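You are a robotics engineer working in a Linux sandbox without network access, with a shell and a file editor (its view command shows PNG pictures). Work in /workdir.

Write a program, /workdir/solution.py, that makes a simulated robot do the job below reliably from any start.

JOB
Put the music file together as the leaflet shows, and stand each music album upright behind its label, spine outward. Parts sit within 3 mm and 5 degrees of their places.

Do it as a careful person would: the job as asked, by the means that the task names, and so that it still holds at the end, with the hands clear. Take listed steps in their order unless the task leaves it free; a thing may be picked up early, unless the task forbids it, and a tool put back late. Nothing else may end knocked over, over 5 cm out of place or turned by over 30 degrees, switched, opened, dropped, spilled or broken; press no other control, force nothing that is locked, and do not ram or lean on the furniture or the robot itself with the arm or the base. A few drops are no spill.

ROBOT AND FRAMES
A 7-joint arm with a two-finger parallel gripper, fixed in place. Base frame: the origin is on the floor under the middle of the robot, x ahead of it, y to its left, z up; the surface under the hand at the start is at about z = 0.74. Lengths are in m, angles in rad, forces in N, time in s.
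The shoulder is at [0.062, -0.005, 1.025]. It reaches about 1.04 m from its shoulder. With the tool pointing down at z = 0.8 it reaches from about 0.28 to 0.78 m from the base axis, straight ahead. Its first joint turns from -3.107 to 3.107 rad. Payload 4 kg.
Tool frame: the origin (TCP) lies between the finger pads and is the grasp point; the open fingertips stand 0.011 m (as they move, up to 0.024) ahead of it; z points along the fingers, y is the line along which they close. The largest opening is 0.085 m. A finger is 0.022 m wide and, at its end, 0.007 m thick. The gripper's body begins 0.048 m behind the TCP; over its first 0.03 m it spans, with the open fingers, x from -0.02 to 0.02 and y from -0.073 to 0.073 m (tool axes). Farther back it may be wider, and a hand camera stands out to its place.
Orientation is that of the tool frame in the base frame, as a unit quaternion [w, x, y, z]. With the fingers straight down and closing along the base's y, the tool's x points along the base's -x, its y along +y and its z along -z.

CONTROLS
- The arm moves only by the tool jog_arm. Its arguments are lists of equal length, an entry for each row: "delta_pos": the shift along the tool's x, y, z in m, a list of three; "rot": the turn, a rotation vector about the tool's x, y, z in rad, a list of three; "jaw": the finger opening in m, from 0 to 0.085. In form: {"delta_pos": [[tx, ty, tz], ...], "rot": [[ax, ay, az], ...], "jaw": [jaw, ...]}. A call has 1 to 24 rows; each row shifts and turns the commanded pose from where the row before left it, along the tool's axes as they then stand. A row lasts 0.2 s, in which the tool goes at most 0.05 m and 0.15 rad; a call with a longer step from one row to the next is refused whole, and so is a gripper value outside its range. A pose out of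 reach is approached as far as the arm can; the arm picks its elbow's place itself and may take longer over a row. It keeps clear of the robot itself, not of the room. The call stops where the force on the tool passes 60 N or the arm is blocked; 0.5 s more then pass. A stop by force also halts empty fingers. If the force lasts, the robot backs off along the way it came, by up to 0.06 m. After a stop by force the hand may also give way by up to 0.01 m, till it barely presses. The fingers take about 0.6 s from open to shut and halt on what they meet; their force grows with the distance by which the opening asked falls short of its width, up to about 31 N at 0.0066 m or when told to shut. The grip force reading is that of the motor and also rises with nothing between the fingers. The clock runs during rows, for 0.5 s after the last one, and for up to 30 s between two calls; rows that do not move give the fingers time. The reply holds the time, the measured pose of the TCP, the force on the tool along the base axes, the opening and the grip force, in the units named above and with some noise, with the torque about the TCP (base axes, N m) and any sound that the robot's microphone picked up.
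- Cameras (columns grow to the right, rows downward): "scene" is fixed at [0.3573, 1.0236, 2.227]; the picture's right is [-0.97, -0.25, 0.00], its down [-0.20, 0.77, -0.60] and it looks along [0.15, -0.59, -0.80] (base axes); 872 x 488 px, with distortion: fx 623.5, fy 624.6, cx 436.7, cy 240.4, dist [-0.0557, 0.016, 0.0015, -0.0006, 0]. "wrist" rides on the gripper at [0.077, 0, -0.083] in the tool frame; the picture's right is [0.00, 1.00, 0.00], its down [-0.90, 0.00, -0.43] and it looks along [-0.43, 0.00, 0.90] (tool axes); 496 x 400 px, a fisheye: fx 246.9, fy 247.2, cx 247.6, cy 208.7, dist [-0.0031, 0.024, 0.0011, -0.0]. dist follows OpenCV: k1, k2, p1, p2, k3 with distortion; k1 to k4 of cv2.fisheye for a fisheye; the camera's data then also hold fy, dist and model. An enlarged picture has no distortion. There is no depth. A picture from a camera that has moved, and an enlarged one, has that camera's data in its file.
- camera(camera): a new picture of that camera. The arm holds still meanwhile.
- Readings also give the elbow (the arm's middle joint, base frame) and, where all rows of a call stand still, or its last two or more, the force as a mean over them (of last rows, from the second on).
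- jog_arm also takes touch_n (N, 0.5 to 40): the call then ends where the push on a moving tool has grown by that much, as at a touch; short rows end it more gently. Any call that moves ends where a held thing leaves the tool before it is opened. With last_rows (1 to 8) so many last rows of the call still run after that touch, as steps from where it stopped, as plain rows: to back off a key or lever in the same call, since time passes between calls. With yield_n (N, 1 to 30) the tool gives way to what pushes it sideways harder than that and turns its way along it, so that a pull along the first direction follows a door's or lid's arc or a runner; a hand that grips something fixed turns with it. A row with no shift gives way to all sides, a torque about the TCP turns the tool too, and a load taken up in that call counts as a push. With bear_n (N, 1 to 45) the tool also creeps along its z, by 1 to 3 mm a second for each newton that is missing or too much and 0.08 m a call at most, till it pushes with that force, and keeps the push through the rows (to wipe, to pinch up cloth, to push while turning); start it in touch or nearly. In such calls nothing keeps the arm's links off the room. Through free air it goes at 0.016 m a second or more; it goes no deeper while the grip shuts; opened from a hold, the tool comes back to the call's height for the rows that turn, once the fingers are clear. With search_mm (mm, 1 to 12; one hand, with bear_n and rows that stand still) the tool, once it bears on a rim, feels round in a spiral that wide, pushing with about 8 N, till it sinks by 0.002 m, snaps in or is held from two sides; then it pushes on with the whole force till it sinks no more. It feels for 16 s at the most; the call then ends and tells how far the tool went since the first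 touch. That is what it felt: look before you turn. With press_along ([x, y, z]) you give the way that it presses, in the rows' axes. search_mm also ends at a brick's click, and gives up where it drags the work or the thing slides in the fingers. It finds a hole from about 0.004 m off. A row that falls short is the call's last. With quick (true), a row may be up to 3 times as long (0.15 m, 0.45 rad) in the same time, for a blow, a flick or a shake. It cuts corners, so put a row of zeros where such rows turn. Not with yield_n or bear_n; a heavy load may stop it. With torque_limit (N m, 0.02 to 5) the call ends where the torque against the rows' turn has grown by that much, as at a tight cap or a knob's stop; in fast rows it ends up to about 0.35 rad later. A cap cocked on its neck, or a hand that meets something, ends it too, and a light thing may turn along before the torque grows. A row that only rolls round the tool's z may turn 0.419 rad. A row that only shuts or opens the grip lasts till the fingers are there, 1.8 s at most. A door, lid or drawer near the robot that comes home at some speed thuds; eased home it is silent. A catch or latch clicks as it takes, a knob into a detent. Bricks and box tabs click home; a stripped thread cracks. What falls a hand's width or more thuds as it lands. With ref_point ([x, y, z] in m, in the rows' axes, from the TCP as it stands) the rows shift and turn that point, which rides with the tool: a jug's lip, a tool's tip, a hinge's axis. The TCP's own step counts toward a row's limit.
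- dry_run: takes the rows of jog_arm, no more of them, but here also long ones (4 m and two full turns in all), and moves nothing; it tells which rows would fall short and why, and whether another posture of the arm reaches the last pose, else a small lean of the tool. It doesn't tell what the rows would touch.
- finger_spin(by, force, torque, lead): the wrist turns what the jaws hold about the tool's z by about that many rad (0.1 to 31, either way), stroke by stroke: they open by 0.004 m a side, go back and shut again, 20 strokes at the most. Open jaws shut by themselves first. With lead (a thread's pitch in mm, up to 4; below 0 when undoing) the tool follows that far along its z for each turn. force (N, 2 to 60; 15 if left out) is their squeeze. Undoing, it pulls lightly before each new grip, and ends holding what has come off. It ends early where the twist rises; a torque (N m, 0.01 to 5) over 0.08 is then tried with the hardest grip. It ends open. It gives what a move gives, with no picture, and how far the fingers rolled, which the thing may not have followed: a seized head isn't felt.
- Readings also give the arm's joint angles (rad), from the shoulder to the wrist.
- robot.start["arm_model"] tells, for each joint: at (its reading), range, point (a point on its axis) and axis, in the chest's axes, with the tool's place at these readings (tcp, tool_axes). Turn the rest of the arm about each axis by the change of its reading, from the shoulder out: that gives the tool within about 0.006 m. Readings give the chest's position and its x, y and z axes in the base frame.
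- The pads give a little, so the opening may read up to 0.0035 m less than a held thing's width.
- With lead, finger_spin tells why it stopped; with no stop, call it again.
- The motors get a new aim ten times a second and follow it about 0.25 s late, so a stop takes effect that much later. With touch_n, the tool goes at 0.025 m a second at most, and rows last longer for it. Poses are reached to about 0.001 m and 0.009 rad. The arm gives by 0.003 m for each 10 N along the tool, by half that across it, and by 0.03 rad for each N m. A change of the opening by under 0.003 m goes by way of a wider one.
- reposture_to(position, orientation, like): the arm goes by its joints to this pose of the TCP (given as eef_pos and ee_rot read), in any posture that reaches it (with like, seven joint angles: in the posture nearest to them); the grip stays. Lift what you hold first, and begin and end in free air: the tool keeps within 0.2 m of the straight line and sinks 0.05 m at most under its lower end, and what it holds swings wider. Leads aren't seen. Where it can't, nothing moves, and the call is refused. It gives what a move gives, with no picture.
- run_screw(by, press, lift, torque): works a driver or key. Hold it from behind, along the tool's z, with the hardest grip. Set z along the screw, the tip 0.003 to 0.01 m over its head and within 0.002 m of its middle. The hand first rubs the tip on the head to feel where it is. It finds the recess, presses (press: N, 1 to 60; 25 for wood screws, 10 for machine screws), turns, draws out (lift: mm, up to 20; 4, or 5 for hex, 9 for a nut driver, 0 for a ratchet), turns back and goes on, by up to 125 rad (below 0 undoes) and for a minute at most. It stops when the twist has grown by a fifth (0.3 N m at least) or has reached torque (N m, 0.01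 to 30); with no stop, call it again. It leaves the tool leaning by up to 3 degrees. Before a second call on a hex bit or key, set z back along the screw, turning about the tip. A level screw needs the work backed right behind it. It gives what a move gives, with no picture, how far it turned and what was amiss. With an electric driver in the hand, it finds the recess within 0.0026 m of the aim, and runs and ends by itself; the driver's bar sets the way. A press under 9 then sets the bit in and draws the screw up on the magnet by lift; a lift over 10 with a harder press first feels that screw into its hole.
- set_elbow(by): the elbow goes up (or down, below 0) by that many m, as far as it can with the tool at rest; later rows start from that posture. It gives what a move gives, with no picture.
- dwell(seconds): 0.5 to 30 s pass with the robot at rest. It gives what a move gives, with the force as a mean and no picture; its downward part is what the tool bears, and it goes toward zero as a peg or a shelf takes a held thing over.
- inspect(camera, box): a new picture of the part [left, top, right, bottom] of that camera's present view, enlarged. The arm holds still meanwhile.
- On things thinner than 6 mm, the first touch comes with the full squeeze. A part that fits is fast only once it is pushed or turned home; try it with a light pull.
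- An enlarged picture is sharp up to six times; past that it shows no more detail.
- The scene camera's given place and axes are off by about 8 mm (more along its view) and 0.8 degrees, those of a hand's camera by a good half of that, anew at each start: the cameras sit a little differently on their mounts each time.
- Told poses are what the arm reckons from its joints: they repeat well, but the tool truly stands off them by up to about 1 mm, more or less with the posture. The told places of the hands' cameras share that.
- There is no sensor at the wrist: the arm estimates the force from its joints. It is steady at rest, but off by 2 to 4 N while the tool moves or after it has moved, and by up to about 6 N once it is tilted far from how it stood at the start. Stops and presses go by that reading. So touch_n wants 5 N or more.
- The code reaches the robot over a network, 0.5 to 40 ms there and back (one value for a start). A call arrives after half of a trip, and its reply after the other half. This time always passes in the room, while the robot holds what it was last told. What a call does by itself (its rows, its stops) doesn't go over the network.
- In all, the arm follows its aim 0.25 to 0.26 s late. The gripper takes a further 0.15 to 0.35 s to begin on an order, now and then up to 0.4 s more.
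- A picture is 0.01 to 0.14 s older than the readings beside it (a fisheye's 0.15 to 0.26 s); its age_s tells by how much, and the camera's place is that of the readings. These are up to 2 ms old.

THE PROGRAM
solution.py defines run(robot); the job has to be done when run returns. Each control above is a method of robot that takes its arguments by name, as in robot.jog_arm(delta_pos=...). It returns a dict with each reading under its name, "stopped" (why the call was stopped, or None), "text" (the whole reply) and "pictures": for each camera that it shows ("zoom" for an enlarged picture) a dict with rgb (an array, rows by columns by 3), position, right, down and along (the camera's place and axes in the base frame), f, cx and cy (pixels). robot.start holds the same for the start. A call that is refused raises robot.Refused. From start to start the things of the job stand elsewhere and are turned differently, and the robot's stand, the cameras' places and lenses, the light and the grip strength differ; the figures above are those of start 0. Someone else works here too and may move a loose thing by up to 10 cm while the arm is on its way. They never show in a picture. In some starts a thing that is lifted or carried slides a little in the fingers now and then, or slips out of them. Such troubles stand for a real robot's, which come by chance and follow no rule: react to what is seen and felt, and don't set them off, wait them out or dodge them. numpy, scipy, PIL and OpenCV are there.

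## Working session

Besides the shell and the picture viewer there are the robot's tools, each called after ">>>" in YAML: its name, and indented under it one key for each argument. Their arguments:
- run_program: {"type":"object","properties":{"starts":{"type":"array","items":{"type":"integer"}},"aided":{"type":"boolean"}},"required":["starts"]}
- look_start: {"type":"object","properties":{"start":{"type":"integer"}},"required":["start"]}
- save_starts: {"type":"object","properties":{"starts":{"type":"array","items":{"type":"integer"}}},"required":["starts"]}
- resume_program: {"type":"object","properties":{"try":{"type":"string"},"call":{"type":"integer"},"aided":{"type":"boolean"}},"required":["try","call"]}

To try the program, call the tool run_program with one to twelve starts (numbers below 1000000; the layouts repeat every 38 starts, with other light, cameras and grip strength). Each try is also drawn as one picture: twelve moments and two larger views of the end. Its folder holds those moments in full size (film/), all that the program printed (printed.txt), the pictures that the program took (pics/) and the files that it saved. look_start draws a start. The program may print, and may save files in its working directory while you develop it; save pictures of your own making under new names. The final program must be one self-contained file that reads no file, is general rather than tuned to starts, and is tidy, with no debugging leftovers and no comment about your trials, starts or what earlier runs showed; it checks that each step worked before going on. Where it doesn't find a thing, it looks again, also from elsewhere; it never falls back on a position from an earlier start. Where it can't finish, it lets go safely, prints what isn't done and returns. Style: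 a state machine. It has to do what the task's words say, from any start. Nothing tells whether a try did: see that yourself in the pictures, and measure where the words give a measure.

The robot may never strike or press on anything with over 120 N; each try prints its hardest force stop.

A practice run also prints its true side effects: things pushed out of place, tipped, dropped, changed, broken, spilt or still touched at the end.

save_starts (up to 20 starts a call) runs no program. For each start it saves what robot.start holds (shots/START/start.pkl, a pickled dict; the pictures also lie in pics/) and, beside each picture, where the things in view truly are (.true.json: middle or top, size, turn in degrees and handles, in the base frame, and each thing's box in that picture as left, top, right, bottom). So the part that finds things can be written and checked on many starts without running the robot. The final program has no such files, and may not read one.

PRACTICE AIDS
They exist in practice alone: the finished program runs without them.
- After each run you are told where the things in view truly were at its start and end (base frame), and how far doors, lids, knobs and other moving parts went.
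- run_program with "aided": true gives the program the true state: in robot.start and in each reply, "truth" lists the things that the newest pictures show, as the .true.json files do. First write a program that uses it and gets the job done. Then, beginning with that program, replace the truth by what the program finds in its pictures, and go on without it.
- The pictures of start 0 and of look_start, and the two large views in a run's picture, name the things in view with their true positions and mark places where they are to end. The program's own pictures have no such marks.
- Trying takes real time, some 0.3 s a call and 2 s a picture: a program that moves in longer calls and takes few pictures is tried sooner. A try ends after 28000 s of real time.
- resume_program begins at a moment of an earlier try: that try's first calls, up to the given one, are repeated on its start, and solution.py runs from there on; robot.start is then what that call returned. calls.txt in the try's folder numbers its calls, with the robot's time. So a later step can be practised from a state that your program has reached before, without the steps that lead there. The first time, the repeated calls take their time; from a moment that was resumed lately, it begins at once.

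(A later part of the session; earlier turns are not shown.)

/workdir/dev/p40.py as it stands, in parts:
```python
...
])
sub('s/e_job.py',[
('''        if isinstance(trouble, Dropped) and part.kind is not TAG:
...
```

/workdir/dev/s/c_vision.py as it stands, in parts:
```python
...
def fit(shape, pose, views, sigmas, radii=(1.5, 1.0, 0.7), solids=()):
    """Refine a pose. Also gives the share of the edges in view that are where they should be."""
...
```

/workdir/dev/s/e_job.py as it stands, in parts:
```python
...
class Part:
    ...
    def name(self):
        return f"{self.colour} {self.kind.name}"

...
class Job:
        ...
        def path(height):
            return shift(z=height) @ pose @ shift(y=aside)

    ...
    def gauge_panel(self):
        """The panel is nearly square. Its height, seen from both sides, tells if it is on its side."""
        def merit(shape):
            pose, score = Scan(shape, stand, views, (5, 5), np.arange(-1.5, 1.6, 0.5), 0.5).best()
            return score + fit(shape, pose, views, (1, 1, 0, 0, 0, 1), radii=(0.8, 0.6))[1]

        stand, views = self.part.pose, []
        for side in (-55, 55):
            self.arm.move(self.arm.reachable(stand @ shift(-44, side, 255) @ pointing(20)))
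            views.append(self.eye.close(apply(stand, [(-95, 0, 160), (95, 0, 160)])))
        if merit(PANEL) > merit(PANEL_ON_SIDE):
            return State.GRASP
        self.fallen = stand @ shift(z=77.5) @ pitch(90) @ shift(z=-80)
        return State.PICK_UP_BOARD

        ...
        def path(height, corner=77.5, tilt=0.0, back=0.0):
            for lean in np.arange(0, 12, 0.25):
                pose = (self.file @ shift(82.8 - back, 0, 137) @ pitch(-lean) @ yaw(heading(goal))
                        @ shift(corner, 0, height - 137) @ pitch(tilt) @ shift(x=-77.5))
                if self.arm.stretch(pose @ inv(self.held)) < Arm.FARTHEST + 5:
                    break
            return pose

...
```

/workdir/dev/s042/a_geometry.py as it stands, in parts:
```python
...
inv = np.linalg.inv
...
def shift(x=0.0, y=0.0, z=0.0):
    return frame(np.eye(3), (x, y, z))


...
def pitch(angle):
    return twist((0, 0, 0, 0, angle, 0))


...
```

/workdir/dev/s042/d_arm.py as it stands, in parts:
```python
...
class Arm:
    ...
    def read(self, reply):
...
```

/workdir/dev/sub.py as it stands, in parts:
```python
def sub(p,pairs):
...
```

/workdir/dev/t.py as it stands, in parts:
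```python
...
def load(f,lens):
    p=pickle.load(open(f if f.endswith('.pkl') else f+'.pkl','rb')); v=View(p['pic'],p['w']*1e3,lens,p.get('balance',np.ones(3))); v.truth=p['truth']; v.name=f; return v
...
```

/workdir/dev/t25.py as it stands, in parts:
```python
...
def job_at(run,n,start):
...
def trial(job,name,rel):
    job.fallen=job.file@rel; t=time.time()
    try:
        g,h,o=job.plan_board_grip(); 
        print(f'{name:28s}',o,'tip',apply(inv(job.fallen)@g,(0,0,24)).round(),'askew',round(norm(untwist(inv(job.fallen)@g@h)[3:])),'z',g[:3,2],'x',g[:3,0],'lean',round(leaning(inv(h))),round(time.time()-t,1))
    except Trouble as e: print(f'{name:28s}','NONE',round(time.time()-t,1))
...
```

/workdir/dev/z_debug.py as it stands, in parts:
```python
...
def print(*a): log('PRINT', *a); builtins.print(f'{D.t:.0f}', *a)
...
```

```bash
cd /workdir; cat > dev/t48.py <<'E'
exec(open('/workdir/dev/t25.py').read().split("if __name__")[0])
for run,start in (('041_start112','112'),('041_start116','116'),('041_start120','120')):
    import os
    s=str(int(start)%38)
    if not os.path.exists(f'shots/{s}/start.pkl'): print('no shot',s); s=sorted(os.listdir('shots'))[0]
    ps=[pickle.load(open(f'runs/{run}/v{k:03d}.pkl','rb')) for k in range(15,40)]
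    n=next(15+i for i,p in enumerate(ps) if p['part'] and p['part'][0]=='mirror panel' or p['part'] and p['part'][2]=='copper')
    job=job_at(run,n+1,s); print(run,n,job.part.name(),job.file[:3,3].round(), (inv(job.file)@job.part.home)[:3,3].round())
    stand=job.part.home; job.part.pose=stand
    trial(job,'on side',inv(job.file)@stand@shift(z=77.5)@pitch(90)@shift(z=-80))
    job.part.pose=None
    trial(job,'on side (pose None)',inv(job.file)@stand@shift(z=77.5)@pitch(90)@shift(z=-80))
E
timeout 300 python3 dev/t48.py; grep -n "def board_grips" -A32 dev/s/*.py
```

```text
041_start112 21 copper mirror panel [624.  50. 747.] [ 12. 336.   6.]
on side                      NONE 1.4
on side (pose None)          28 tip [-50.   6. 119.] askew 24 z [ 0.    0.41 -0.91] x [ 1.   -0.01  0.  ] lean 90 0.7
041_start116 21 copper mirror panel [574.  50. 747.] [ 12. 336.   6.]
on side                      NONE 1.6
on side (pose None)          22 tip [-50.   3. 119.] askew 12 z [ 0.    0.21 -0.98] x [ 1.   -0.01  0.  ] lean 90 0.6
041_start120 21 copper mirror panel [624.  50. 747.] [ 10. 336.   6.]
on side                      NONE 1.4
on side (pose None)          28 tip [-50.   6. 119.] askew 24 z [ 0.    0.41 -0.91] x [ 1.   -0.01  0.  ] lean 90 0.8
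dev/s/d_arm.py:63:def board_grips(shape):
dev/s/d_arm.py-64-    """Ways to pinch a flat part at its rim, the surest first.
dev/s/d_arm.py-65-
dev/s/d_arm.py-66-    Each is the tool's pose in the part's frame before the fingers shut, its pose once they have
dev/s/d_arm.py-67-    drawn the part straight, and the opening to come with.
dev/s/d_arm.py-68-    """
dev/s/d_arm.py-69-    points, grips = shape.skin(6000)[0], []
dev/s/d_arm.py-70-    body = hand_points(0)
dev/s/d_arm.py-71-    body = body[(abs(body[:, 1]) < 1) & (body[:, 2] < -40)]
dev/s/d_arm.py-72-    for lean in range(-90, 91, 15):
dev/s/d_arm.py-73-        across, _, along = apply(inv(pointing(lean)), points).T
dev/s/d_arm.py-74-        for x, depth in itertools.product(np.arange(across.min() + 9, across.max() - 9, 10), (28, 18, 11)):
dev/s/d_arm.py-75-            line = along[abs(across - x) < 3]
dev/s/d_arm.py-76-            pad = pointing(lean) @ shift(x, 0, line.min() + depth / 2)
dev/s/d_arm.py-77-            lever = abs(pad[0, 3]) + abs(x - across.mean())
dev/s/d_arm.py-78-            for turn in (0, 180):
dev/s/d_arm.py-79-                back = shift(z=depth / 2 - fingertip(20)) @ yaw(turn)
dev/s/d_arm.py-80-                if np.ptp(line) < depth + 5 or shape.covers(apply(pad @ back, body), 8).any():
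dev/s/d_arm.py-81-                    continue
dev/s/d_arm.py-82-                for askew in (0, 12, -12, 24, -24, 36, -36, 48, -48):
dev/s/d_arm.py-83-                    opening = round(shape.size[1] + 12 + depth * np.tan(np.radians(abs(askew))))
dev/s/d_arm.py-84-                    risk = 2 * abs(askew) - 1.5 * depth + lever / 5 + abs(lean - 20) / 5 + turn / 12
dev/s/d_arm.py-85-                    grips.append((risk, pad @ roll(askew) @ back, pad @ back, opening))
dev/s/d_arm.py-86-    return [grip[1:] for grip in sorted(grips, key=lambda grip: grip[0])]
dev/s/d_arm.py-87-
dev/s/d_arm.py-88-
dev/s/d_arm.py-89-class Relief:
dev/s/d_arm.py-90-    """How high some (shape, pose) solids stand over the mat, on a grid of 1 mm round a pose."""
dev/s/d_arm.py-91-
dev/s/d_arm.py-92-    SIZE = 1400
dev/s/d_arm.py-93-
dev/s/d_arm.py-94-    def __init__(self, middle, solids):
dev/s/d_arm.py-95-        self.grid = shift(self.SIZE / 2, self.SIZE / 2) @ inv(middle)
```

```bash
cd /workdir/dev; python3 - <<'E'
from sub import sub
sub('s/e_job.py',[("""        self.fallen = stand @ shift(z=77.5) @ pitch(90) @ shift(z=-80)
""","""        self.part.pose, self.fallen = None, stand @ shift(z=77.5) @ pitch(90) @ shift(z=-80)
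"""),
("""            return score + fit(shape, pose, views, (1, 1, 0, 0, 0, 1), radii=(0.8, 0.6))[1]
""","""            return score + fit(shape, pose, views, (1, 1, 0, 0, 0, 1), radii=(0.8, 0.6))[1] / 2
""")])
E
cd ..; dev/build.sh final; python3 dev/lint.py; rm -rf dev/s043; cp -r dev/s dev/s043
```

```text
2089 solution.py
undefined set()
once []
attrs set()
long []
```

>>> run_program:
  starts: [135,136,137,138,139,140,141,142,143,161,169,171]

```text
start 135: the program ran to its end; ended at 845 s after 623 calls; force stops 0; side effects: none; picture: runs/043_start135/film.png
truly, at the start (base frame, m): mirror panel middle [0.585, 0.388, 0.833], turned 0.0 degrees; file divider middle [0.585, 0.349, 0.815], turned -90.0 degrees; file divider middle [0.585, 0.309, 0.815], turned -90.0 degrees; file divider middle [0.585, 0.269, 0.815], turned -90.0 degrees; file divider middle [0.585, 0.229, 0.815], turned -90.0 degrees; file label middle [0.42, 0.262, 0.784], turned -90.0 degrees; music album middle [0.555, -0.215, 0.827], turned -90.0 degrees; file label middle [0.42, 0.406, 0.784], turned -90.0 degrees; music album middle [0.555, -0.307, 0.827], turned -90.0 degrees; file label middle [0.42, 0.214, 0.784], turned -90.0 degrees; music album middle [0.555, -0.169, 0.827], turned -90.0 degrees; file label middle [0.42, 0.358, 0.784], turned -90.0 degrees; music album middle [0.555, -0.261, 0.827], turned -90.0 degrees; file label middle [0.42, 0.31, 0.784], turned -90.0 degrees; music album middle [0.555, -0.123, 0.827], turned -90.0 degrees; label strip middle [0.42, 0.31, 0.757], turned 0.0 degrees
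truly, at the end (base frame, m): mirror panel middle [0.657, 0.05, 0.839], turned 90.0 degrees; file divider middle [0.574, 0.098, 0.821], turned -90.0 degrees; file divider middle [0.576, 0.034, 0.821], turned -90.0 degrees; file divider middle [0.575, 0.002, 0.821], turned -90.0 degrees; file divider middle [0.575, 0.066, 0.821], turned -90.0 degrees; file label middle [0.489, 0.114, 0.826], turned -91.0 degrees; music album middle [0.555, -0.215, 0.827], turned -90.0 degrees; file label middle [0.489, 0.082, 0.826], turned -90.0 degrees; music album middle [0.555, -0.307, 0.827], turned -90.0 degrees; music album middle [0.555, -0.169, 0.827], turned -90.0 degrees; file label middle [0.489, 0.018, 0.826], turned -90.0 degrees; music album middle [0.555, -0.261, 0.827], turned -90.0 degrees; file label middle [0.49, -0.014, 0.826], turned -90.0 degrees; music album middle [0.555, -0.123, 0.827], turned -90.0 degrees; music file middle [0.574, 0.05, 0.818], turned -90.0 degrees; music project board middle [0.535, 0.05, 0.743], turned -90.0 degrees
carry (purple label): the part left the fingers
locate (purple label): it is not where it was
lay_label (purple label): the part left the fingers
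search_label (purple label): it does not show on the mat
choose (purple label): it is nowhere to be seen
check (purple label): it does not show in its place
search_label (purple label): it does not show on the mat
locate (purple label): it is not where it was
search_label (purple label): it does not show on the mat
choose (purple label): it is nowhere to be seen
check (purple label): it does not show in its place
search_label (purple label): it does not show on the mat
choose (purple label): it is nowhere to be seen
check (purple label): it does not show in its place
search_label (purple label): it does not show on the mat
Not done: purple label, green album, yellow album, purple album, red album, blue album

start 136: the program ran to its end; ended at 1306 s after 859 calls; force stops 0; side effects: none; picture: runs/043_start136/film.png
truly, at the start (base frame, m): mirror panel middle [0.685, 0.388, 0.833], turned 0.0 degrees; file divider middle [0.685, 0.349, 0.815], turned -90.0 degrees; file divider middle [0.685, 0.309, 0.815], turned -90.0 degrees; file divider middle [0.685, 0.269, 0.815], turned -90.0 degrees; file divider middle [0.685, 0.229, 0.815], turned -90.0 degrees; file label middle [0.52, 0.262, 0.784], turned -90.0 degrees; music album middle [0.655, -0.215, 0.827], turned -90.0 degrees; file label middle [0.52, 0.406, 0.784], turned -90.0 degrees; music album middle [0.655, -0.307, 0.827], turned -90.0 degrees; file label middle [0.52, 0.214, 0.784], turned -90.0 degrees; music album middle [0.655, -0.169, 0.827], turned -90.0 degrees; file label middle [0.52, 0.358, 0.784], turned -90.0 degrees; music album middle [0.655, -0.261, 0.827], turned -90.0 degrees; file label middle [0.52, 0.31, 0.784], turned -90.0 degrees; music album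 middle [0.655, -0.123, 0.827], turned -90.0 degrees; label strip middle [0.52, 0.31, 0.757], turned 0.0 degrees
truly, at the end (base frame, m): mirror panel middle [0.722, 0.05, 0.839], turned 90.0 degrees; file divider middle [0.639, 0.066, 0.821], turned -90.0 degrees; file divider middle [0.641, 0.002, 0.821], turned -90.0 degrees; file divider middle [0.64, 0.098, 0.821], turned -90.0 degrees; file divider middle [0.641, 0.033, 0.821], turned -90.0 degrees; file label middle [0.554, 0.114, 0.826], turned -90.0 degrees; music album middle [0.641, 0.114, 0.864], turned -90.0 degrees; file label middle [0.553, 0.082, 0.826], turned -90.0 degrees; music album middle [0.64, 0.081, 0.864], turned -90.0 degrees; file label middle [0.554, 0.05, 0.826], turned -90.0 degrees; music album middle [0.641, 0.049, 0.864], turned -90.0 degrees; file label middle [0.553, 0.017, 0.826], turned -90.0 degrees; music album middle [0.642, 0.018, 0.864], turned -90.0 degrees; file label middle [0.554, -0.014, 0.826], turned -90.0 degrees; music album middle [0.64, -0.014, 0.864], turned -90.0 degrees; music file middle [0.639, 0.05, 0.818], turned -90.0 degrees
grasp (copper mirror panel): it has slid too far in the fingers
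carry (pink divider): the part left the fingers
The music file is complete.

start 137: the program ran to its end; ended at 1157 s after 771 calls; force stops 0; side effects: none; picture: runs/043_start137/film.png
truly, at the start (base frame, m): mirror panel middle [0.635, 0.288, 0.833], turned 0.0 degrees; file divider middle [0.635, 0.248, 0.815], turned -90.0 degrees; file divider middle [0.635, 0.208, 0.815], turned -90.0 degrees; file divider middle [0.635, 0.168, 0.815], turned -90.0 degrees; file divider middle [0.635, 0.128, 0.815], turned -90.0 degrees; file label middle [0.47, 0.162, 0.784], turned -90.0 degrees; music album middle [0.605, -0.315, 0.827], turned -90.0 degrees; file label middle [0.47, 0.306, 0.784], turned -90.0 degrees; music album middle [0.605, -0.407, 0.827], turned -90.0 degrees; file label middle [0.47, 0.114, 0.784], turned -90.0 degrees; music album middle [0.605, -0.269, 0.827], turned -90.0 degrees; file label middle [0.47, 0.258, 0.784], turned -90.0 degrees; music album middle [0.605, -0.361, 0.827], turned -90.0 degrees; file label middle [0.47, 0.21, 0.784], turned -90.0 degrees; music album middle [0.605, -0.223, 0.827], turned -90.0 degrees; book block middle [0.605, -0.315, 0.772], turned -90.0 degrees
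truly, at the end (base frame, m): mirror panel middle [0.708, -0.05, 0.839], turned -90.0 degrees; file divider middle [0.626, -0.034, 0.821], turned -90.0 degrees; file divider middle [0.626, -0.099, 0.821], turned -90.0 degrees; file divider middle [0.626, -0.003, 0.821], turned -90.0 degrees; file divider middle [0.627, -0.067, 0.821], turned -90.0 degrees; file label middle [0.54, 0.014, 0.826], turned -89.0 degrees; music album middle [0.626, 0.014, 0.864], turned -90.0 degrees; file label middle [0.54, -0.019, 0.826], turned -90.0 degrees; music album middle [0.626, -0.019, 0.864], turned -90.0 degrees; file label middle [0.54, -0.051, 0.826], turned -90.0 degrees; music album middle [0.626, -0.05, 0.864], turned -90.0 degrees; file label middle [0.54, -0.083, 0.826], turned -90.0 degrees; music album middle [0.626, -0.083, 0.864], turned -90.0 degrees; file label middle [0.54, -0.115, 0.826], turned -91.0 degrees; music album middle [0.627, -0.114, 0.864], turned -90.0 degrees; music file middle [0.625, -0.051, 0.818], turned -90.0 degrees
The music file is complete.

start 138: the program ran to its end; ended at 1156 s after 771 calls; force stops 0; side effects: none; picture: runs/043_start138/film.png
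truly, at the start (base frame, m): mirror panel middle [0.585, 0.438, 0.833], turned 0.0 degrees; file divider middle [0.585, 0.398, 0.815], turned -90.0 degrees; file divider middle [0.585, 0.358, 0.815], turned -90.0 degrees; file divider middle [0.585, 0.318, 0.815], turned -90.0 degrees; file divider middle [0.585, 0.278, 0.815], turned -90.0 degrees; file label middle [0.42, 0.312, 0.784], turned -90.0 degrees; music album middle [0.555, -0.165, 0.827], turned -90.0 degrees; file label middle [0.42, 0.456, 0.784], turned -90.0 degrees; music album middle [0.555, -0.257, 0.827], turned -90.0 degrees; file label middle [0.42, 0.264, 0.784], turned -90.0 degrees; music album middle [0.555, -0.119, 0.827], turned -90.0 degrees; file label middle [0.42, 0.408, 0.784], turned -90.0 degrees; music album middle [0.555, -0.211, 0.827], turned -90.0 degrees; file label middle [0.42, 0.36, 0.784], turned -90.0 degrees; music album middle [0.555, -0.073, 0.827], turned -90.0 degrees; music file middle [0.574, 0.1, 0.818], turned -90.0 degrees
truly, at the end (base frame, m): mirror panel middle [0.657, 0.1, 0.839], turned 90.0 degrees; file divider middle [0.575, 0.149, 0.821], turned -90.0 degrees; file divider middle [0.575, 0.085, 0.821], turned -90.0 degrees; file divider middle [0.575, 0.117, 0.821], turned -90.0 degrees; file divider middle [0.576, 0.053, 0.821], turned -90.0 degrees; file label middle [0.489, 0.164, 0.826], turned -91.0 degrees; music album middle [0.575, 0.164, 0.864], turned -90.0 degrees; file label middle [0.49, 0.132, 0.826], turned -90.0 degrees; music album middle [0.576, 0.132, 0.864], turned -90.0 degrees; file label middle [0.49, 0.1, 0.826], turned -90.0 degrees; music album middle [0.576, 0.099, 0.864], turned -90.0 degrees; file label middle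 [0.489, 0.068, 0.826], turned -90.0 degrees; music album middle [0.576, 0.067, 0.864], turned -90.0 degrees; file label middle [0.489, 0.036, 0.826], turned -90.0 degrees; music album middle [0.577, 0.036, 0.864], turned -90.0 degrees; music file middle [0.574, 0.1, 0.818], turned -90.0 degrees
The music file is complete.

start 139: the program ran to its end; ended at 1152 s after 769 calls; force stops 0; side effects: none; picture: runs/043_start139/film.png
truly, at the start (base frame, m): mirror panel middle [0.585, 0.388, 0.833], turned 0.0 degrees; file divider middle [0.585, 0.348, 0.815], turned -90.0 degrees; file divider middle [0.585, 0.308, 0.815], turned -90.0 degrees; file divider middle [0.585, 0.268, 0.815], turned -90.0 degrees; file divider middle [0.585, 0.228, 0.815], turned -90.0 degrees; file label middle [0.42, 0.262, 0.784], turned -90.0 degrees; music album middle [0.555, -0.215, 0.827], turned -90.0 degrees; file label middle [0.42, 0.406, 0.784], turned -90.0 degrees; music album middle [0.555, -0.307, 0.827], turned -90.0 degrees; file label middle [0.42, 0.214, 0.784], turned -90.0 degrees; music album middle [0.555, -0.169, 0.827], turned -90.0 degrees; file label middle [0.42, 0.358, 0.784], turned -90.0 degrees; music album middle [0.555, -0.261, 0.827], turned -90.0 degrees; file label middle [0.42, 0.31, 0.784], turned -90.0 degrees; music album middle [0.555, -0.123, 0.827], turned -90.0 degrees; book block middle [0.555, -0.215, 0.772], turned -90.0 degrees
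truly, at the end (base frame, m): mirror panel middle [0.657, 0.05, 0.839], turned 90.0 degrees; file divider middle [0.575, 0.099, 0.821], turned -90.0 degrees; file divider middle [0.576, 0.002, 0.821], turned -90.0 degrees; file divider middle [0.575, 0.035, 0.821], turned -90.0 degrees; file divider middle [0.575, 0.067, 0.821], turned -90.0 degrees; file label middle [0.489, 0.114, 0.826], turned -90.0 degrees; music album middle [0.575, 0.115, 0.864], turned -90.0 degrees; file label middle [0.489, 0.082, 0.826], turned -91.0 degrees; music album middle [0.576, 0.082, 0.864], turned -90.0 degrees; file label middle [0.489, 0.05, 0.826], turned -90.0 degrees; music album middle [0.575, 0.049, 0.864], turned -90.0 degrees; file label middle [0.489, 0.018, 0.826], turned -90.0 degrees; music album middle [0.576, 0.017, 0.864], turned -90.0 degrees; file label middle [0.489, -0.014, 0.826], turned -89.0 degrees; music album middle [0.576, -0.014, 0.864], turned -90.0 degrees; music file middle [0.574, 0.05, 0.818], turned -90.0 degrees
The music file is complete.

start 140: the program ran to its end; ended at 1439 s after 939 calls; force stops 0; side effects: none; picture: runs/043_start140/film.png
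truly, at the start (base frame, m): mirror panel middle [0.635, 0.388, 0.833], turned 0.0 degrees; file divider middle [0.635, 0.349, 0.815], turned -90.0 degrees; file divider middle [0.635, 0.309, 0.815], turned -90.0 degrees; file divider middle [0.635, 0.269, 0.815], turned -90.0 degrees; file divider middle [0.635, 0.229, 0.815], turned -90.0 degrees; file label middle [0.47, 0.262, 0.784], turned -90.0 degrees; music album middle [0.605, -0.215, 0.827], turned -90.0 degrees; file label middle [0.47, 0.406, 0.784], turned -90.0 degrees; music album middle [0.605, -0.307, 0.827], turned -90.0 degrees; file label middle [0.47, 0.214, 0.784], turned -90.0 degrees; music album middle [0.605, -0.169, 0.827], turned -90.0 degrees; file label middle [0.47, 0.358, 0.784], turned -90.0 degrees; music album middle [0.605, -0.261, 0.827], turned -90.0 degrees; file label middle [0.47, 0.31, 0.784], turned -90.0 degrees; music album middle [0.605, -0.123, 0.827], turned -90.0 degrees; book block middle [0.605, -0.215, 0.772], turned -90.0 degrees
truly, at the end (base frame, m): mirror panel middle [0.707, 0.05, 0.839], turned 90.0 degrees; file divider middle [0.626, 0.002, 0.821], turned -90.0 degrees; file divider middle [0.625, 0.098, 0.821], turned -90.0 degrees; file divider middle [0.625, 0.034, 0.821], turned -90.0 degrees; file divider middle [0.625, 0.066, 0.821], turned -90.0 degrees; file label middle [0.539, 0.114, 0.826], turned -90.0 degrees; music album middle [0.625, 0.113, 0.864], turned -90.0 degrees; file label middle [0.54, 0.082, 0.826], turned -90.0 degrees; music album middle [0.626, 0.083, 0.864], turned -90.0 degrees; file label middle [0.539, 0.05, 0.826], turned -90.0 degrees; music album middle [0.626, 0.05, 0.864], turned -90.0 degrees; file label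 middle [0.539, 0.018, 0.826], turned -90.0 degrees; music album middle [0.626, 0.017, 0.864], turned -90.0 degrees; file label middle [0.539, -0.014, 0.826], turned -90.0 degrees; music album middle [0.626, -0.014, 0.864], turned -90.0 degrees; music file middle [0.624, 0.05, 0.818], turned -90.0 degrees
carry (green label): the part left the fingers
locate (green label): it is not where it was
stand_fallen (green label): the hand has no room to put it down
carry (green label): the part left the fingers
locate (green label): it is not where it was
The music file is complete.

start 141: the program ran to its end; ended at 1145 s after 771 calls; force stops 0; side effects: none; picture: runs/043_start141/film.png
truly, at the start (base frame, m): mirror panel middle [0.585, 0.438, 0.833], turned 0.0 degrees; file divider middle [0.585, 0.398, 0.815], turned -90.0 degrees; file divider middle [0.585, 0.358, 0.815], turned -90.0 degrees; file divider middle [0.585, 0.318, 0.815], turned -90.0 degrees; file divider middle [0.585, 0.278, 0.815], turned -90.0 degrees; file label middle [0.42, 0.312, 0.784], turned -90.0 degrees; music album middle [0.555, -0.165, 0.827], turned -90.0 degrees; file label middle [0.42, 0.456, 0.784], turned -90.0 degrees; music album middle [0.555, -0.257, 0.827], turned -90.0 degrees; file label middle [0.42, 0.264, 0.784], turned -90.0 degrees; music album middle [0.555, -0.119, 0.827], turned -90.0 degrees; file label middle [0.42, 0.408, 0.784], turned -90.0 degrees; music album middle [0.555, -0.211, 0.827], turned -90.0 degrees; file label middle [0.42, 0.36, 0.784], turned -90.0 degrees; music album middle [0.555, -0.073, 0.827], turned -90.0 degrees; label strip middle [0.42, 0.36, 0.757], turned 0.0 degrees
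truly, at the end (base frame, m): mirror panel middle [0.658, 0.101, 0.839], turned 90.0 degrees; file divider middle [0.575, 0.149, 0.821], turned -90.0 degrees; file divider middle [0.576, 0.085, 0.821], turned -89.0 degrees; file divider middle [0.576, 0.053, 0.821], turned -89.0 degrees; file divider middle [0.576, 0.117, 0.821], turned -89.0 degrees; file label middle [0.489, 0.164, 0.826], turned -90.0 degrees; music album middle [0.576, 0.165, 0.864], turned -89.0 degrees; file label middle [0.49, 0.131, 0.826], turned -89.0 degrees; music album middle [0.576, 0.134, 0.864], turned -90.0 degrees; file label middle [0.49, 0.1, 0.826], turned -89.0 degrees; music album middle [0.577, 0.1, 0.864], turned -90.0 degrees; file label middle [0.49, 0.068, 0.826], turned -90.0 degrees; music album middle [0.577, 0.07, 0.864], turned -89.0 degrees; file label middle [0.49, 0.036, 0.826], turned -89.0 degrees; music album middle [0.576, 0.037, 0.864], turned -90.0 degrees; music file middle [0.575, 0.101, 0.818], turned -90.0 degrees
The music file is complete.

start 142: the program ran to its end; ended at 1623 s after 958 calls; force stops 0; side effects: none; picture: runs/043_start142/film.png
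truly, at the start (base frame, m): mirror panel middle [0.685, 0.338, 0.833], turned 0.0 degrees; file divider middle [0.685, 0.298, 0.815], turned -90.0 degrees; file divider middle [0.685, 0.258, 0.815], turned -90.0 degrees; file divider middle [0.685, 0.218, 0.815], turned -90.0 degrees; file divider middle [0.685, 0.178, 0.815], turned -90.0 degrees; file label middle [0.52, 0.212, 0.784], turned -90.0 degrees; music album middle [0.655, -0.265, 0.827], turned -90.0 degrees; file label middle [0.52, 0.356, 0.784], turned -90.0 degrees; music album middle [0.655, -0.357, 0.827], turned -90.0 degrees; file label middle [0.52, 0.164, 0.784], turned -90.0 degrees; music album middle [0.655, -0.219, 0.827], turned -90.0 degrees; file label middle [0.52, 0.308, 0.784], turned -90.0 degrees; music album middle [0.655, -0.311, 0.827], turned -90.0 degrees; file label middle [0.52, 0.26, 0.784], turned -90.0 degrees; music album middle [0.655, -0.173, 0.827], turned -90.0 degrees; music file middle [0.674, 0.0, 0.818], turned -90.0 degrees
truly, at the end (base frame, m): mirror panel middle [0.726, -0.005, 0.839], turned -92.0 degrees; file divider middle [0.644, -0.019, 0.821], turned -92.0 degrees; file divider middle [0.644, -0.051, 0.821], turned -92.0 degrees; file divider middle [0.645, 0.013, 0.821], turned -92.0 degrees; file divider middle [0.647, 0.045, 0.821], turned -92.0 degrees; file label middle [0.559, 0.064, 0.826], turned -92.0 degrees; music album middle [0.655, -0.265, 0.827], turned -90.0 degrees; file label middle [0.558, 0.032, 0.826], turned -92.0 degrees; music album middle [0.655, -0.357, 0.827], turned -90.0 degrees; file label middle [0.548, -0.003, 0.778], turned 83.0 degrees; music album middle [0.655, -0.219, 0.827], turned -90.0 degrees;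 file label middle [0.556, -0.032, 0.826], turned -92.0 degrees; music album middle [0.655, -0.311, 0.827], turned -90.0 degrees; file label middle [0.556, -0.064, 0.826], turned -92.0 degrees; music album middle [0.655, -0.173, 0.827], turned -90.0 degrees; music file middle [0.643, -0.003, 0.818], turned -92.0 degrees
insert (copper mirror panel): it does not go into its second rail
check (purple label): it does not show in its place
check (purple label): it does not show in its place
pick_up_label (purple label): the fingers have no room round it
pick_up_label (purple label): the fingers have no room round it
pick_up_label (purple label): the fingers have no room round it
pick_up_label (purple label): the fingers have no room round it
pick_up_label (purple label): the fingers have no room round it
pick_up_label (purple label): the fingers have no room round it
pick_up_label (purple label): the fingers have no room round it
pick_up_label (purple label): the fingers have no room round it
pick_up_label (purple label): the fingers have no room round it
pick_up_label (purple label): the fingers have no room round it
pick_up_label (purple label): the fingers have no room round it
pick_up_label (purple label): the fingers have no room round it
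Not done: purple label, green album, yellow album, purple album, red album, blue album

start 143: the program ran to its end; ended at 1149 s after 779 calls; force stops 0; side effects: none; picture: runs/043_start143/film.png
truly, at the start (base frame, m): mirror panel middle [0.685, 0.338, 0.833], turned 0.0 degrees; file divider middle [0.685, 0.298, 0.815], turned -90.0 degrees; file divider middle [0.685, 0.258, 0.815], turned -90.0 degrees; file divider middle [0.685, 0.218, 0.815], turned -90.0 degrees; file divider middle [0.685, 0.178, 0.815], turned -90.0 degrees; file label middle [0.52, 0.212, 0.784], turned -90.0 degrees; music album middle [0.655, -0.265, 0.827], turned -90.0 degrees; file label middle [0.52, 0.356, 0.784], turned -90.0 degrees; music album middle [0.655, -0.357, 0.827], turned -90.0 degrees; file label middle [0.52, 0.164, 0.784], turned -90.0 degrees; music album middle [0.655, -0.219, 0.827], turned -90.0 degrees; file label middle [0.52, 0.308, 0.784], turned -90.0 degrees; music album middle [0.655, -0.311, 0.827], turned -90.0 degrees; file label middle [0.52, 0.26, 0.784], turned -90.0 degrees; music album middle [0.655, -0.173, 0.827], turned -90.0 degrees
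truly, at the end (base frame, m): mirror panel middle [0.722, 0.0, 0.839], turned 90.0 degrees; file divider middle [0.64, 0.016, 0.821], turned -90.0 degrees; file divider middle [0.64, -0.048, 0.821], turned -90.0 degrees; file divider middle [0.64, -0.016, 0.821], turned -90.0 degrees; file divider middle [0.64, 0.048, 0.821], turned -90.0 degrees; file label middle [0.555, 0.064, 0.826], turned -90.0 degrees; music album middle [0.641, 0.063, 0.864], turned -90.0 degrees; file label middle [0.555, 0.032, 0.826], turned -90.0 degrees; music album middle [0.64, 0.031, 0.864], turned -90.0 degrees; file label middle [0.555, 0.0, 0.826], turned -90.0 degrees; music album middle [0.641, -0.001, 0.864], turned -90.0 degrees; file label middle [0.554, -0.032, 0.826], turned -90.0 degrees; music album middle [0.64, -0.032, 0.864], turned -90.0 degrees; file label middle [0.554, -0.064, 0.826], turned -90.0 degrees; music album middle [0.641, -0.065, 0.864], turned -90.0 degrees; music file middle [0.639, 0.0, 0.818], turned -90.0 degrees
The music file is complete.

start 161: the program ran to its end; ended at 1488 s after 922 calls; force stops 0; side effects: none; picture: runs/043_start161/film.png
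truly, at the start (base frame, m): mirror panel middle [0.535, 0.288, 0.833], turned 0.0 degrees; file divider middle [0.535, 0.248, 0.815], turned -90.0 degrees; file divider middle [0.535, 0.208, 0.815], turned -90.0 degrees; file divider middle [0.535, 0.168, 0.815], turned -90.0 degrees; file divider middle [0.535, 0.128, 0.815], turned -90.0 degrees; file label middle [0.37, 0.162, 0.784], turned -90.0 degrees; music album middle [0.505, -0.315, 0.827], turned -90.0 degrees; file label middle [0.37, 0.306, 0.784], turned -90.0 degrees; music album middle [0.505, -0.407, 0.827], turned -90.0 degrees; file label middle [0.37, 0.114, 0.784], turned -90.0 degrees; music album middle [0.505, -0.269, 0.827], turned -90.0 degrees; file label middle [0.37, 0.258, 0.784], turned -90.0 degrees; music album middle [0.505, -0.361, 0.827], turned -90.0 degrees; file label middle [0.37, 0.21, 0.784], turned -90.0 degrees; music album middle [0.505, -0.223, 0.827], turned -90.0 degrees; music file middle [0.524, -0.05, 0.818], turned -90.0 degrees
truly, at the end (base frame, m): mirror panel middle [0.607, -0.052, 0.839], turned -90.0 degrees; file divider middle [0.526, -0.003, 0.821], turned -90.0 degrees; file divider middle [0.526, -0.099, 0.821], turned -90.0 degrees; file divider middle [0.526, -0.035, 0.821], turned -90.0 degrees; file divider middle [0.525, -0.067, 0.821], turned -90.0 degrees; file label middle [0.44, 0.014, 0.826], turned -91.0 degrees; music album middle [0.526, 0.012, 0.864], turned -90.0 degrees; file label middle [0.44, -0.019, 0.826], turned 90.0 degrees; music album middle [0.526, -0.021, 0.864], turned -90.0 degrees; file label middle [0.439, -0.051, 0.826], turned -90.0 degrees; music album middle [0.527, -0.052, 0.864], turned -90.0 degrees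; file label middle [0.439, -0.082, 0.826], turned -91.0 degrees; music album middle [0.525, -0.083, 0.864], turned -91.0 degrees; file label middle [0.439, -0.114, 0.826], turned -91.0 degrees; music album middle [0.526, -0.115, 0.864], turned -91.0 degrees; music file middle [0.524, -0.051, 0.818], turned -90.0 degrees
insert (pink divider): it does not go all the way down
carry (yellow label): the part left the fingers
locate (yellow label): it is not where it was
The music file is complete.

start 169: the program ran to its end; ended at 1145 s after 769 calls; force stops 0; side effects: none; picture: runs/043_start169/film.png
truly, at the start (base frame, m): mirror panel middle [0.535, 0.288, 0.833], turned 0.0 degrees; file divider middle [0.535, 0.248, 0.815], turned -90.0 degrees; file divider middle [0.535, 0.208, 0.815], turned -90.0 degrees; file divider middle [0.535, 0.168, 0.815], turned -90.0 degrees; file divider middle [0.535, 0.128, 0.815], turned -90.0 degrees; file label middle [0.37, 0.162, 0.784], turned -90.0 degrees; music album middle [0.505, -0.315, 0.827], turned -90.0 degrees; file label middle [0.37, 0.306, 0.784], turned -90.0 degrees; music album middle [0.505, -0.407, 0.827], turned -90.0 degrees; file label middle [0.37, 0.114, 0.784], turned -90.0 degrees; music album middle [0.505, -0.269, 0.827], turned -90.0 degrees; file label middle [0.37, 0.258, 0.784], turned -90.0 degrees; music album middle [0.505, -0.361, 0.827], turned -90.0 degrees; file label middle [0.37, 0.21, 0.784], turned -90.0 degrees; music album middle [0.505, -0.223, 0.827], turned -90.0 degrees; book block middle [0.505, -0.315, 0.772], turned -90.0 degrees
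truly, at the end (base frame, m): mirror panel middle [0.607, -0.051, 0.839], turned -90.0 degrees; file divider middle [0.525, -0.003, 0.821], turned -90.0 degrees; file divider middle [0.526, -0.035, 0.821], turned -90.0 degrees; file divider middle [0.525, -0.067, 0.821], turned -90.0 degrees; file label middle [0.44, 0.014, 0.826], turned -91.0 degrees; music album middle [0.526, 0.012, 0.864], turned -90.0 degrees; file label middle [0.439, -0.018, 0.826], turned -90.0 degrees; music album middle [0.525, -0.019, 0.864], turned -90.0 degrees; file label middle [0.439, -0.05, 0.826], turned -90.0 degrees; music album middle [0.526, -0.052, 0.864], turned -90.0 degrees; file label middle [0.439, -0.082, 0.826], turned -90.0 degrees; music album middle [0.525, -0.084, 0.864], turned -90.0 degrees; file label middle [0.439, -0.114, 0.826], turned -90.0 degrees; music album middle [0.526, -0.115, 0.864], turned -90.0 degrees; music file middle [0.524, -0.05, 0.818], turned -90.0 degrees; music project board middle [0.485, -0.05, 0.743], turned -90.0 degrees
The music file is complete.

start 171: the program ran to its end; ended at 1218 s after 820 calls; force stops 0; side effects: none; picture: runs/043_start171/film.png
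truly, at the start (base frame, m): mirror panel middle [0.535, 0.388, 0.833], turned 0.0 degrees; file divider middle [0.535, 0.348, 0.815], turned -90.0 degrees; file divider middle [0.535, 0.308, 0.815], turned -90.0 degrees; file divider middle [0.535, 0.268, 0.815], turned -90.0 degrees; file divider middle [0.535, 0.228, 0.815], turned -90.0 degrees; file label middle [0.37, 0.262, 0.784], turned -90.0 degrees; music album middle [0.505, -0.215, 0.827], turned -90.0 degrees; file label middle [0.37, 0.406, 0.784], turned -90.0 degrees; music album middle [0.505, -0.307, 0.827], turned -90.0 degrees; file label middle [0.37, 0.214, 0.784], turned -90.0 degrees; music album middle [0.505, -0.169, 0.827], turned -90.0 degrees; file label middle [0.37, 0.358, 0.784], turned -90.0 degrees; music album middle [0.505, -0.261, 0.827], turned -90.0 degrees; file label middle [0.37, 0.31, 0.784], turned -90.0 degrees; music album middle [0.505, -0.123, 0.827], turned -90.0 degrees; book block middle [0.505, -0.215, 0.772], turned -90.0 degrees
truly, at the end (base frame, m): mirror panel middle [0.607, 0.051, 0.839], turned 90.0 degrees; file divider middle [0.525, 0.099, 0.821], turned -90.0 degrees; file divider middle [0.526, 0.003, 0.821], turned -90.0 degrees; file divider middle [0.526, 0.035, 0.821], turned -90.0 degrees; file divider middle [0.526, 0.067, 0.821], turned -90.0 degrees; file label middle [0.439, 0.114, 0.826], turned -90.0 degrees; music album middle [0.527, 0.114, 0.864], turned -90.0 degrees; file label middle [0.439, 0.082, 0.826], turned -89.0 degrees; music album middle [0.526, 0.082, 0.864], turned -90.0 degrees; file label middle [0.439, 0.05, 0.826], turned -90.0 degrees; music album middle [0.527, 0.051, 0.864], turned -90.0 degrees; file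 label middle [0.44, 0.018, 0.826], turned -90.0 degrees; music album middle [0.527, 0.018, 0.864], turned -90.0 degrees; file label middle [0.44, -0.014, 0.826], turned -90.0 degrees; music album middle [0.526, -0.014, 0.864], turned -90.0 degrees; music file middle [0.525, 0.051, 0.818], turned -90.0 degrees
grasp (green album): it does not show in the fingers as it should
grasp (green album): it does not show in the fingers as it should
The music file is complete.
```

View /workdir/runs/043_start135/film.png

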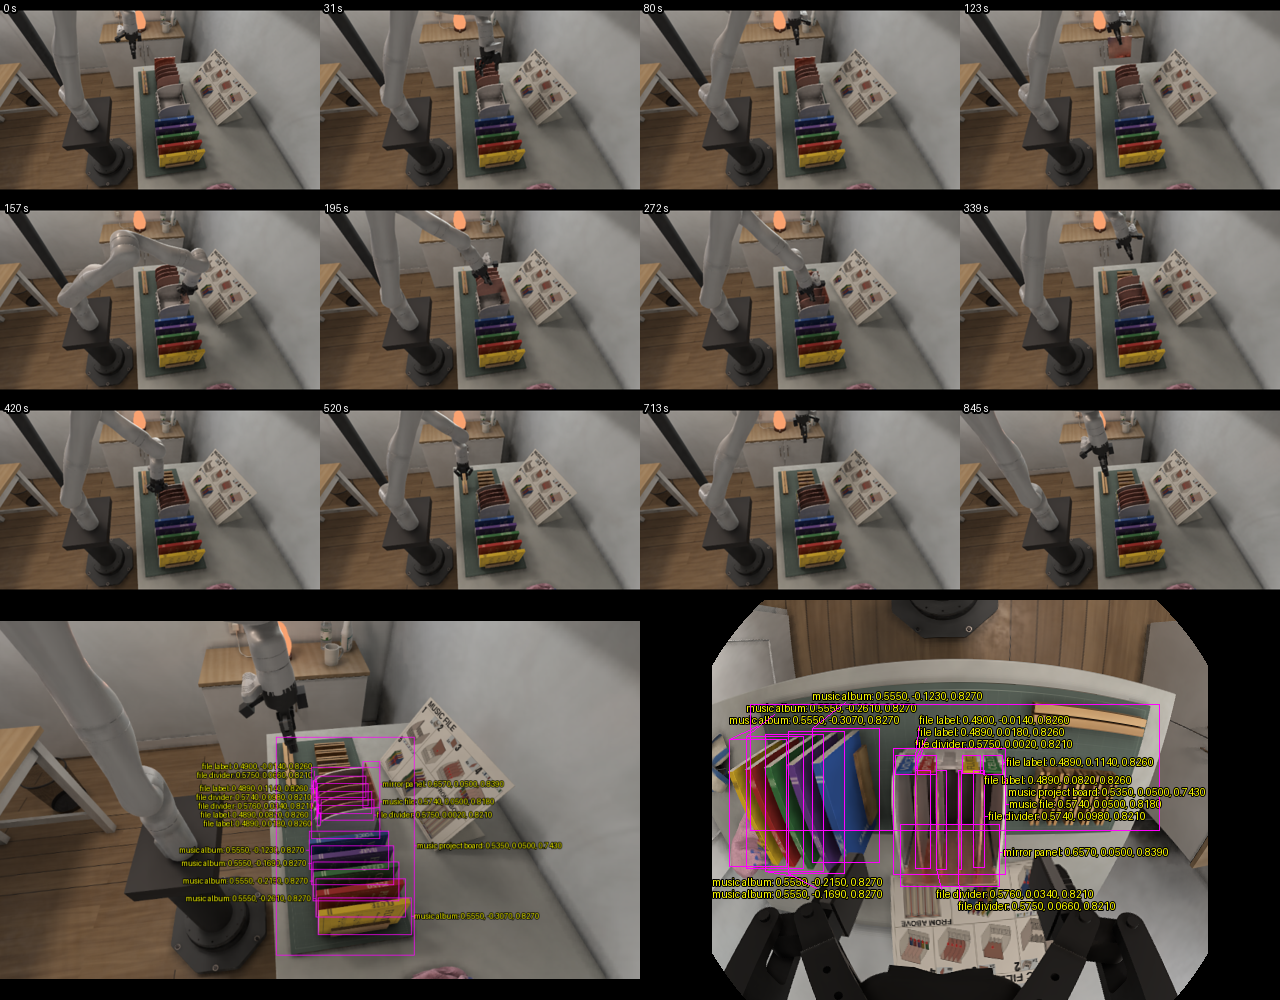

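View /workdir/runs/043_start142/film.png

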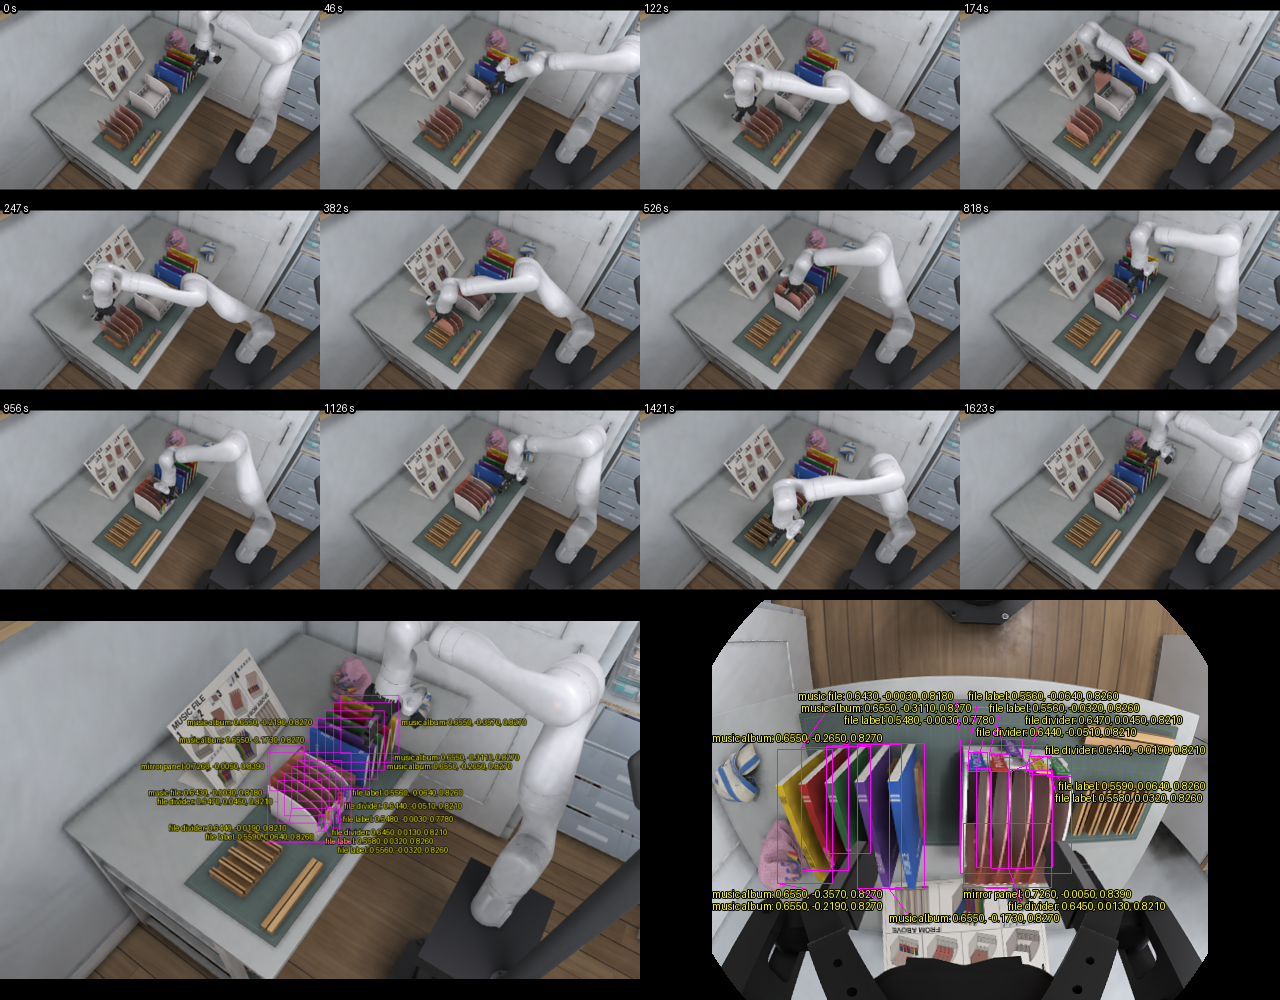

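```bash
cd /workdir; ls runs/043_start142 runs/043_start142/film; cut -c1-220 runs/043_start142/calls.txt | sed -n 1,5p; cat dev/t.py
```

```text
runs/043_start142:
calls.txt
film
film.png
pics
printed.txt
solution.py

runs/043_start142/film:
00_0s.png
01_46s.png
02_122s.png
03_174s.png
04_247s.png
05_382s.png
06_526s.png
07_818s.png
08_956s.png
09_1126s.png
10_1421s.png
11_1623s.png
1 8.8 s reposture_to
2 9.9 s jog_arm
3 9.9 s camera
4 12.4 s reposture_to
5 13.6 s jog_arm
import pickle,glob,time,sys,os
os.chdir('/workdir')
for f in sorted(glob.glob('dev/s/[a-c]_*.py')): exec(compile(open(f).read(),f,'exec'),globals()) if 0 else None
exec(compile(''.join(open(f).read() for f in sorted(glob.glob('dev/s/[a-e]_*.py'))),'sol','exec'),globals())
sys.path.insert(0,'dev'); from mont import mont
np.set_printoptions(precision=2,suppress=True,linewidth=200)
def load(f,lens):
    p=pickle.load(open(f if f.endswith('.pkl') else f+'.pkl','rb')); v=View(p['pic'],p['w']*1e3,lens,p.get('balance',np.ones(3))); v.truth=p['truth']; v.name=f; return v
def tr(v,name): return [t for t in v.truth if t['name']==name]
def overlay(v,items,z=2,solids=()):
    im=cv2.resize(v.image[...,::-1].clip(0,255).astype(np.uint8),None,fx=z,fy=z,interpolation=cv2.INTER_CUBIC)
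    for sh,P in items:
        X=apply(P,sh.points); ok=v.shows(X,[(sh,P),*solids])
        for u,o in zip(v.project(X),ok):
            if abs(u).max()<5000: cv2.circle(im,(int(u[0]*z+z/2),int(u[1]*z+z/2)),1,(0,255,255) if o else (255,0,0),-1)
    cv2.putText(im,v.name[-14:],(3,14),0,0.5,(0,255,255),1)
    return im
def pz(P): return np.r_[P[:3,3],heading(P)]
KINDS={'mirror panel':MIRROR,'divider':WALL,'label':TAG,'album':LYING}
def L(run,n):
    f=f'runs/{run}/v{n:03d}.pkl'; p=pickle.load(open(f,'rb')); v=load(f,p['lens']); v.p=p; v.name=f'{run[:3]}.{run[9:]} v{n}'
    if p['part']: v.kind=STANDING if p['part'][1] else KINDS[p['part'][0]]; v.colour=p['part'][2]
    return v
def bgr(v,z=1):
    im=cv2.resize((255*(v.image[...,::-1].clip(0,255)/255)**0.75).astype(np.uint8),None,fx=z,fy=z,interpolation=cv2.INTER_CUBIC if z>=1 else cv2.INTER_AREA); cv2.putText(im,v.name,(3,14),0,0.5,(0,255,255),1); return im
def marks(v,pts,z=1,im=None,col=(0,255,255)):
    im=bgr(v,z) if im is None else im
    for u in v.project(np.array(pts)): 
        if abs(u).max()<5000: cv2.circle(im,(int(u[0]*z+z/2),int(u[1]*z+z/2)),2,col,-1)
    return im
```

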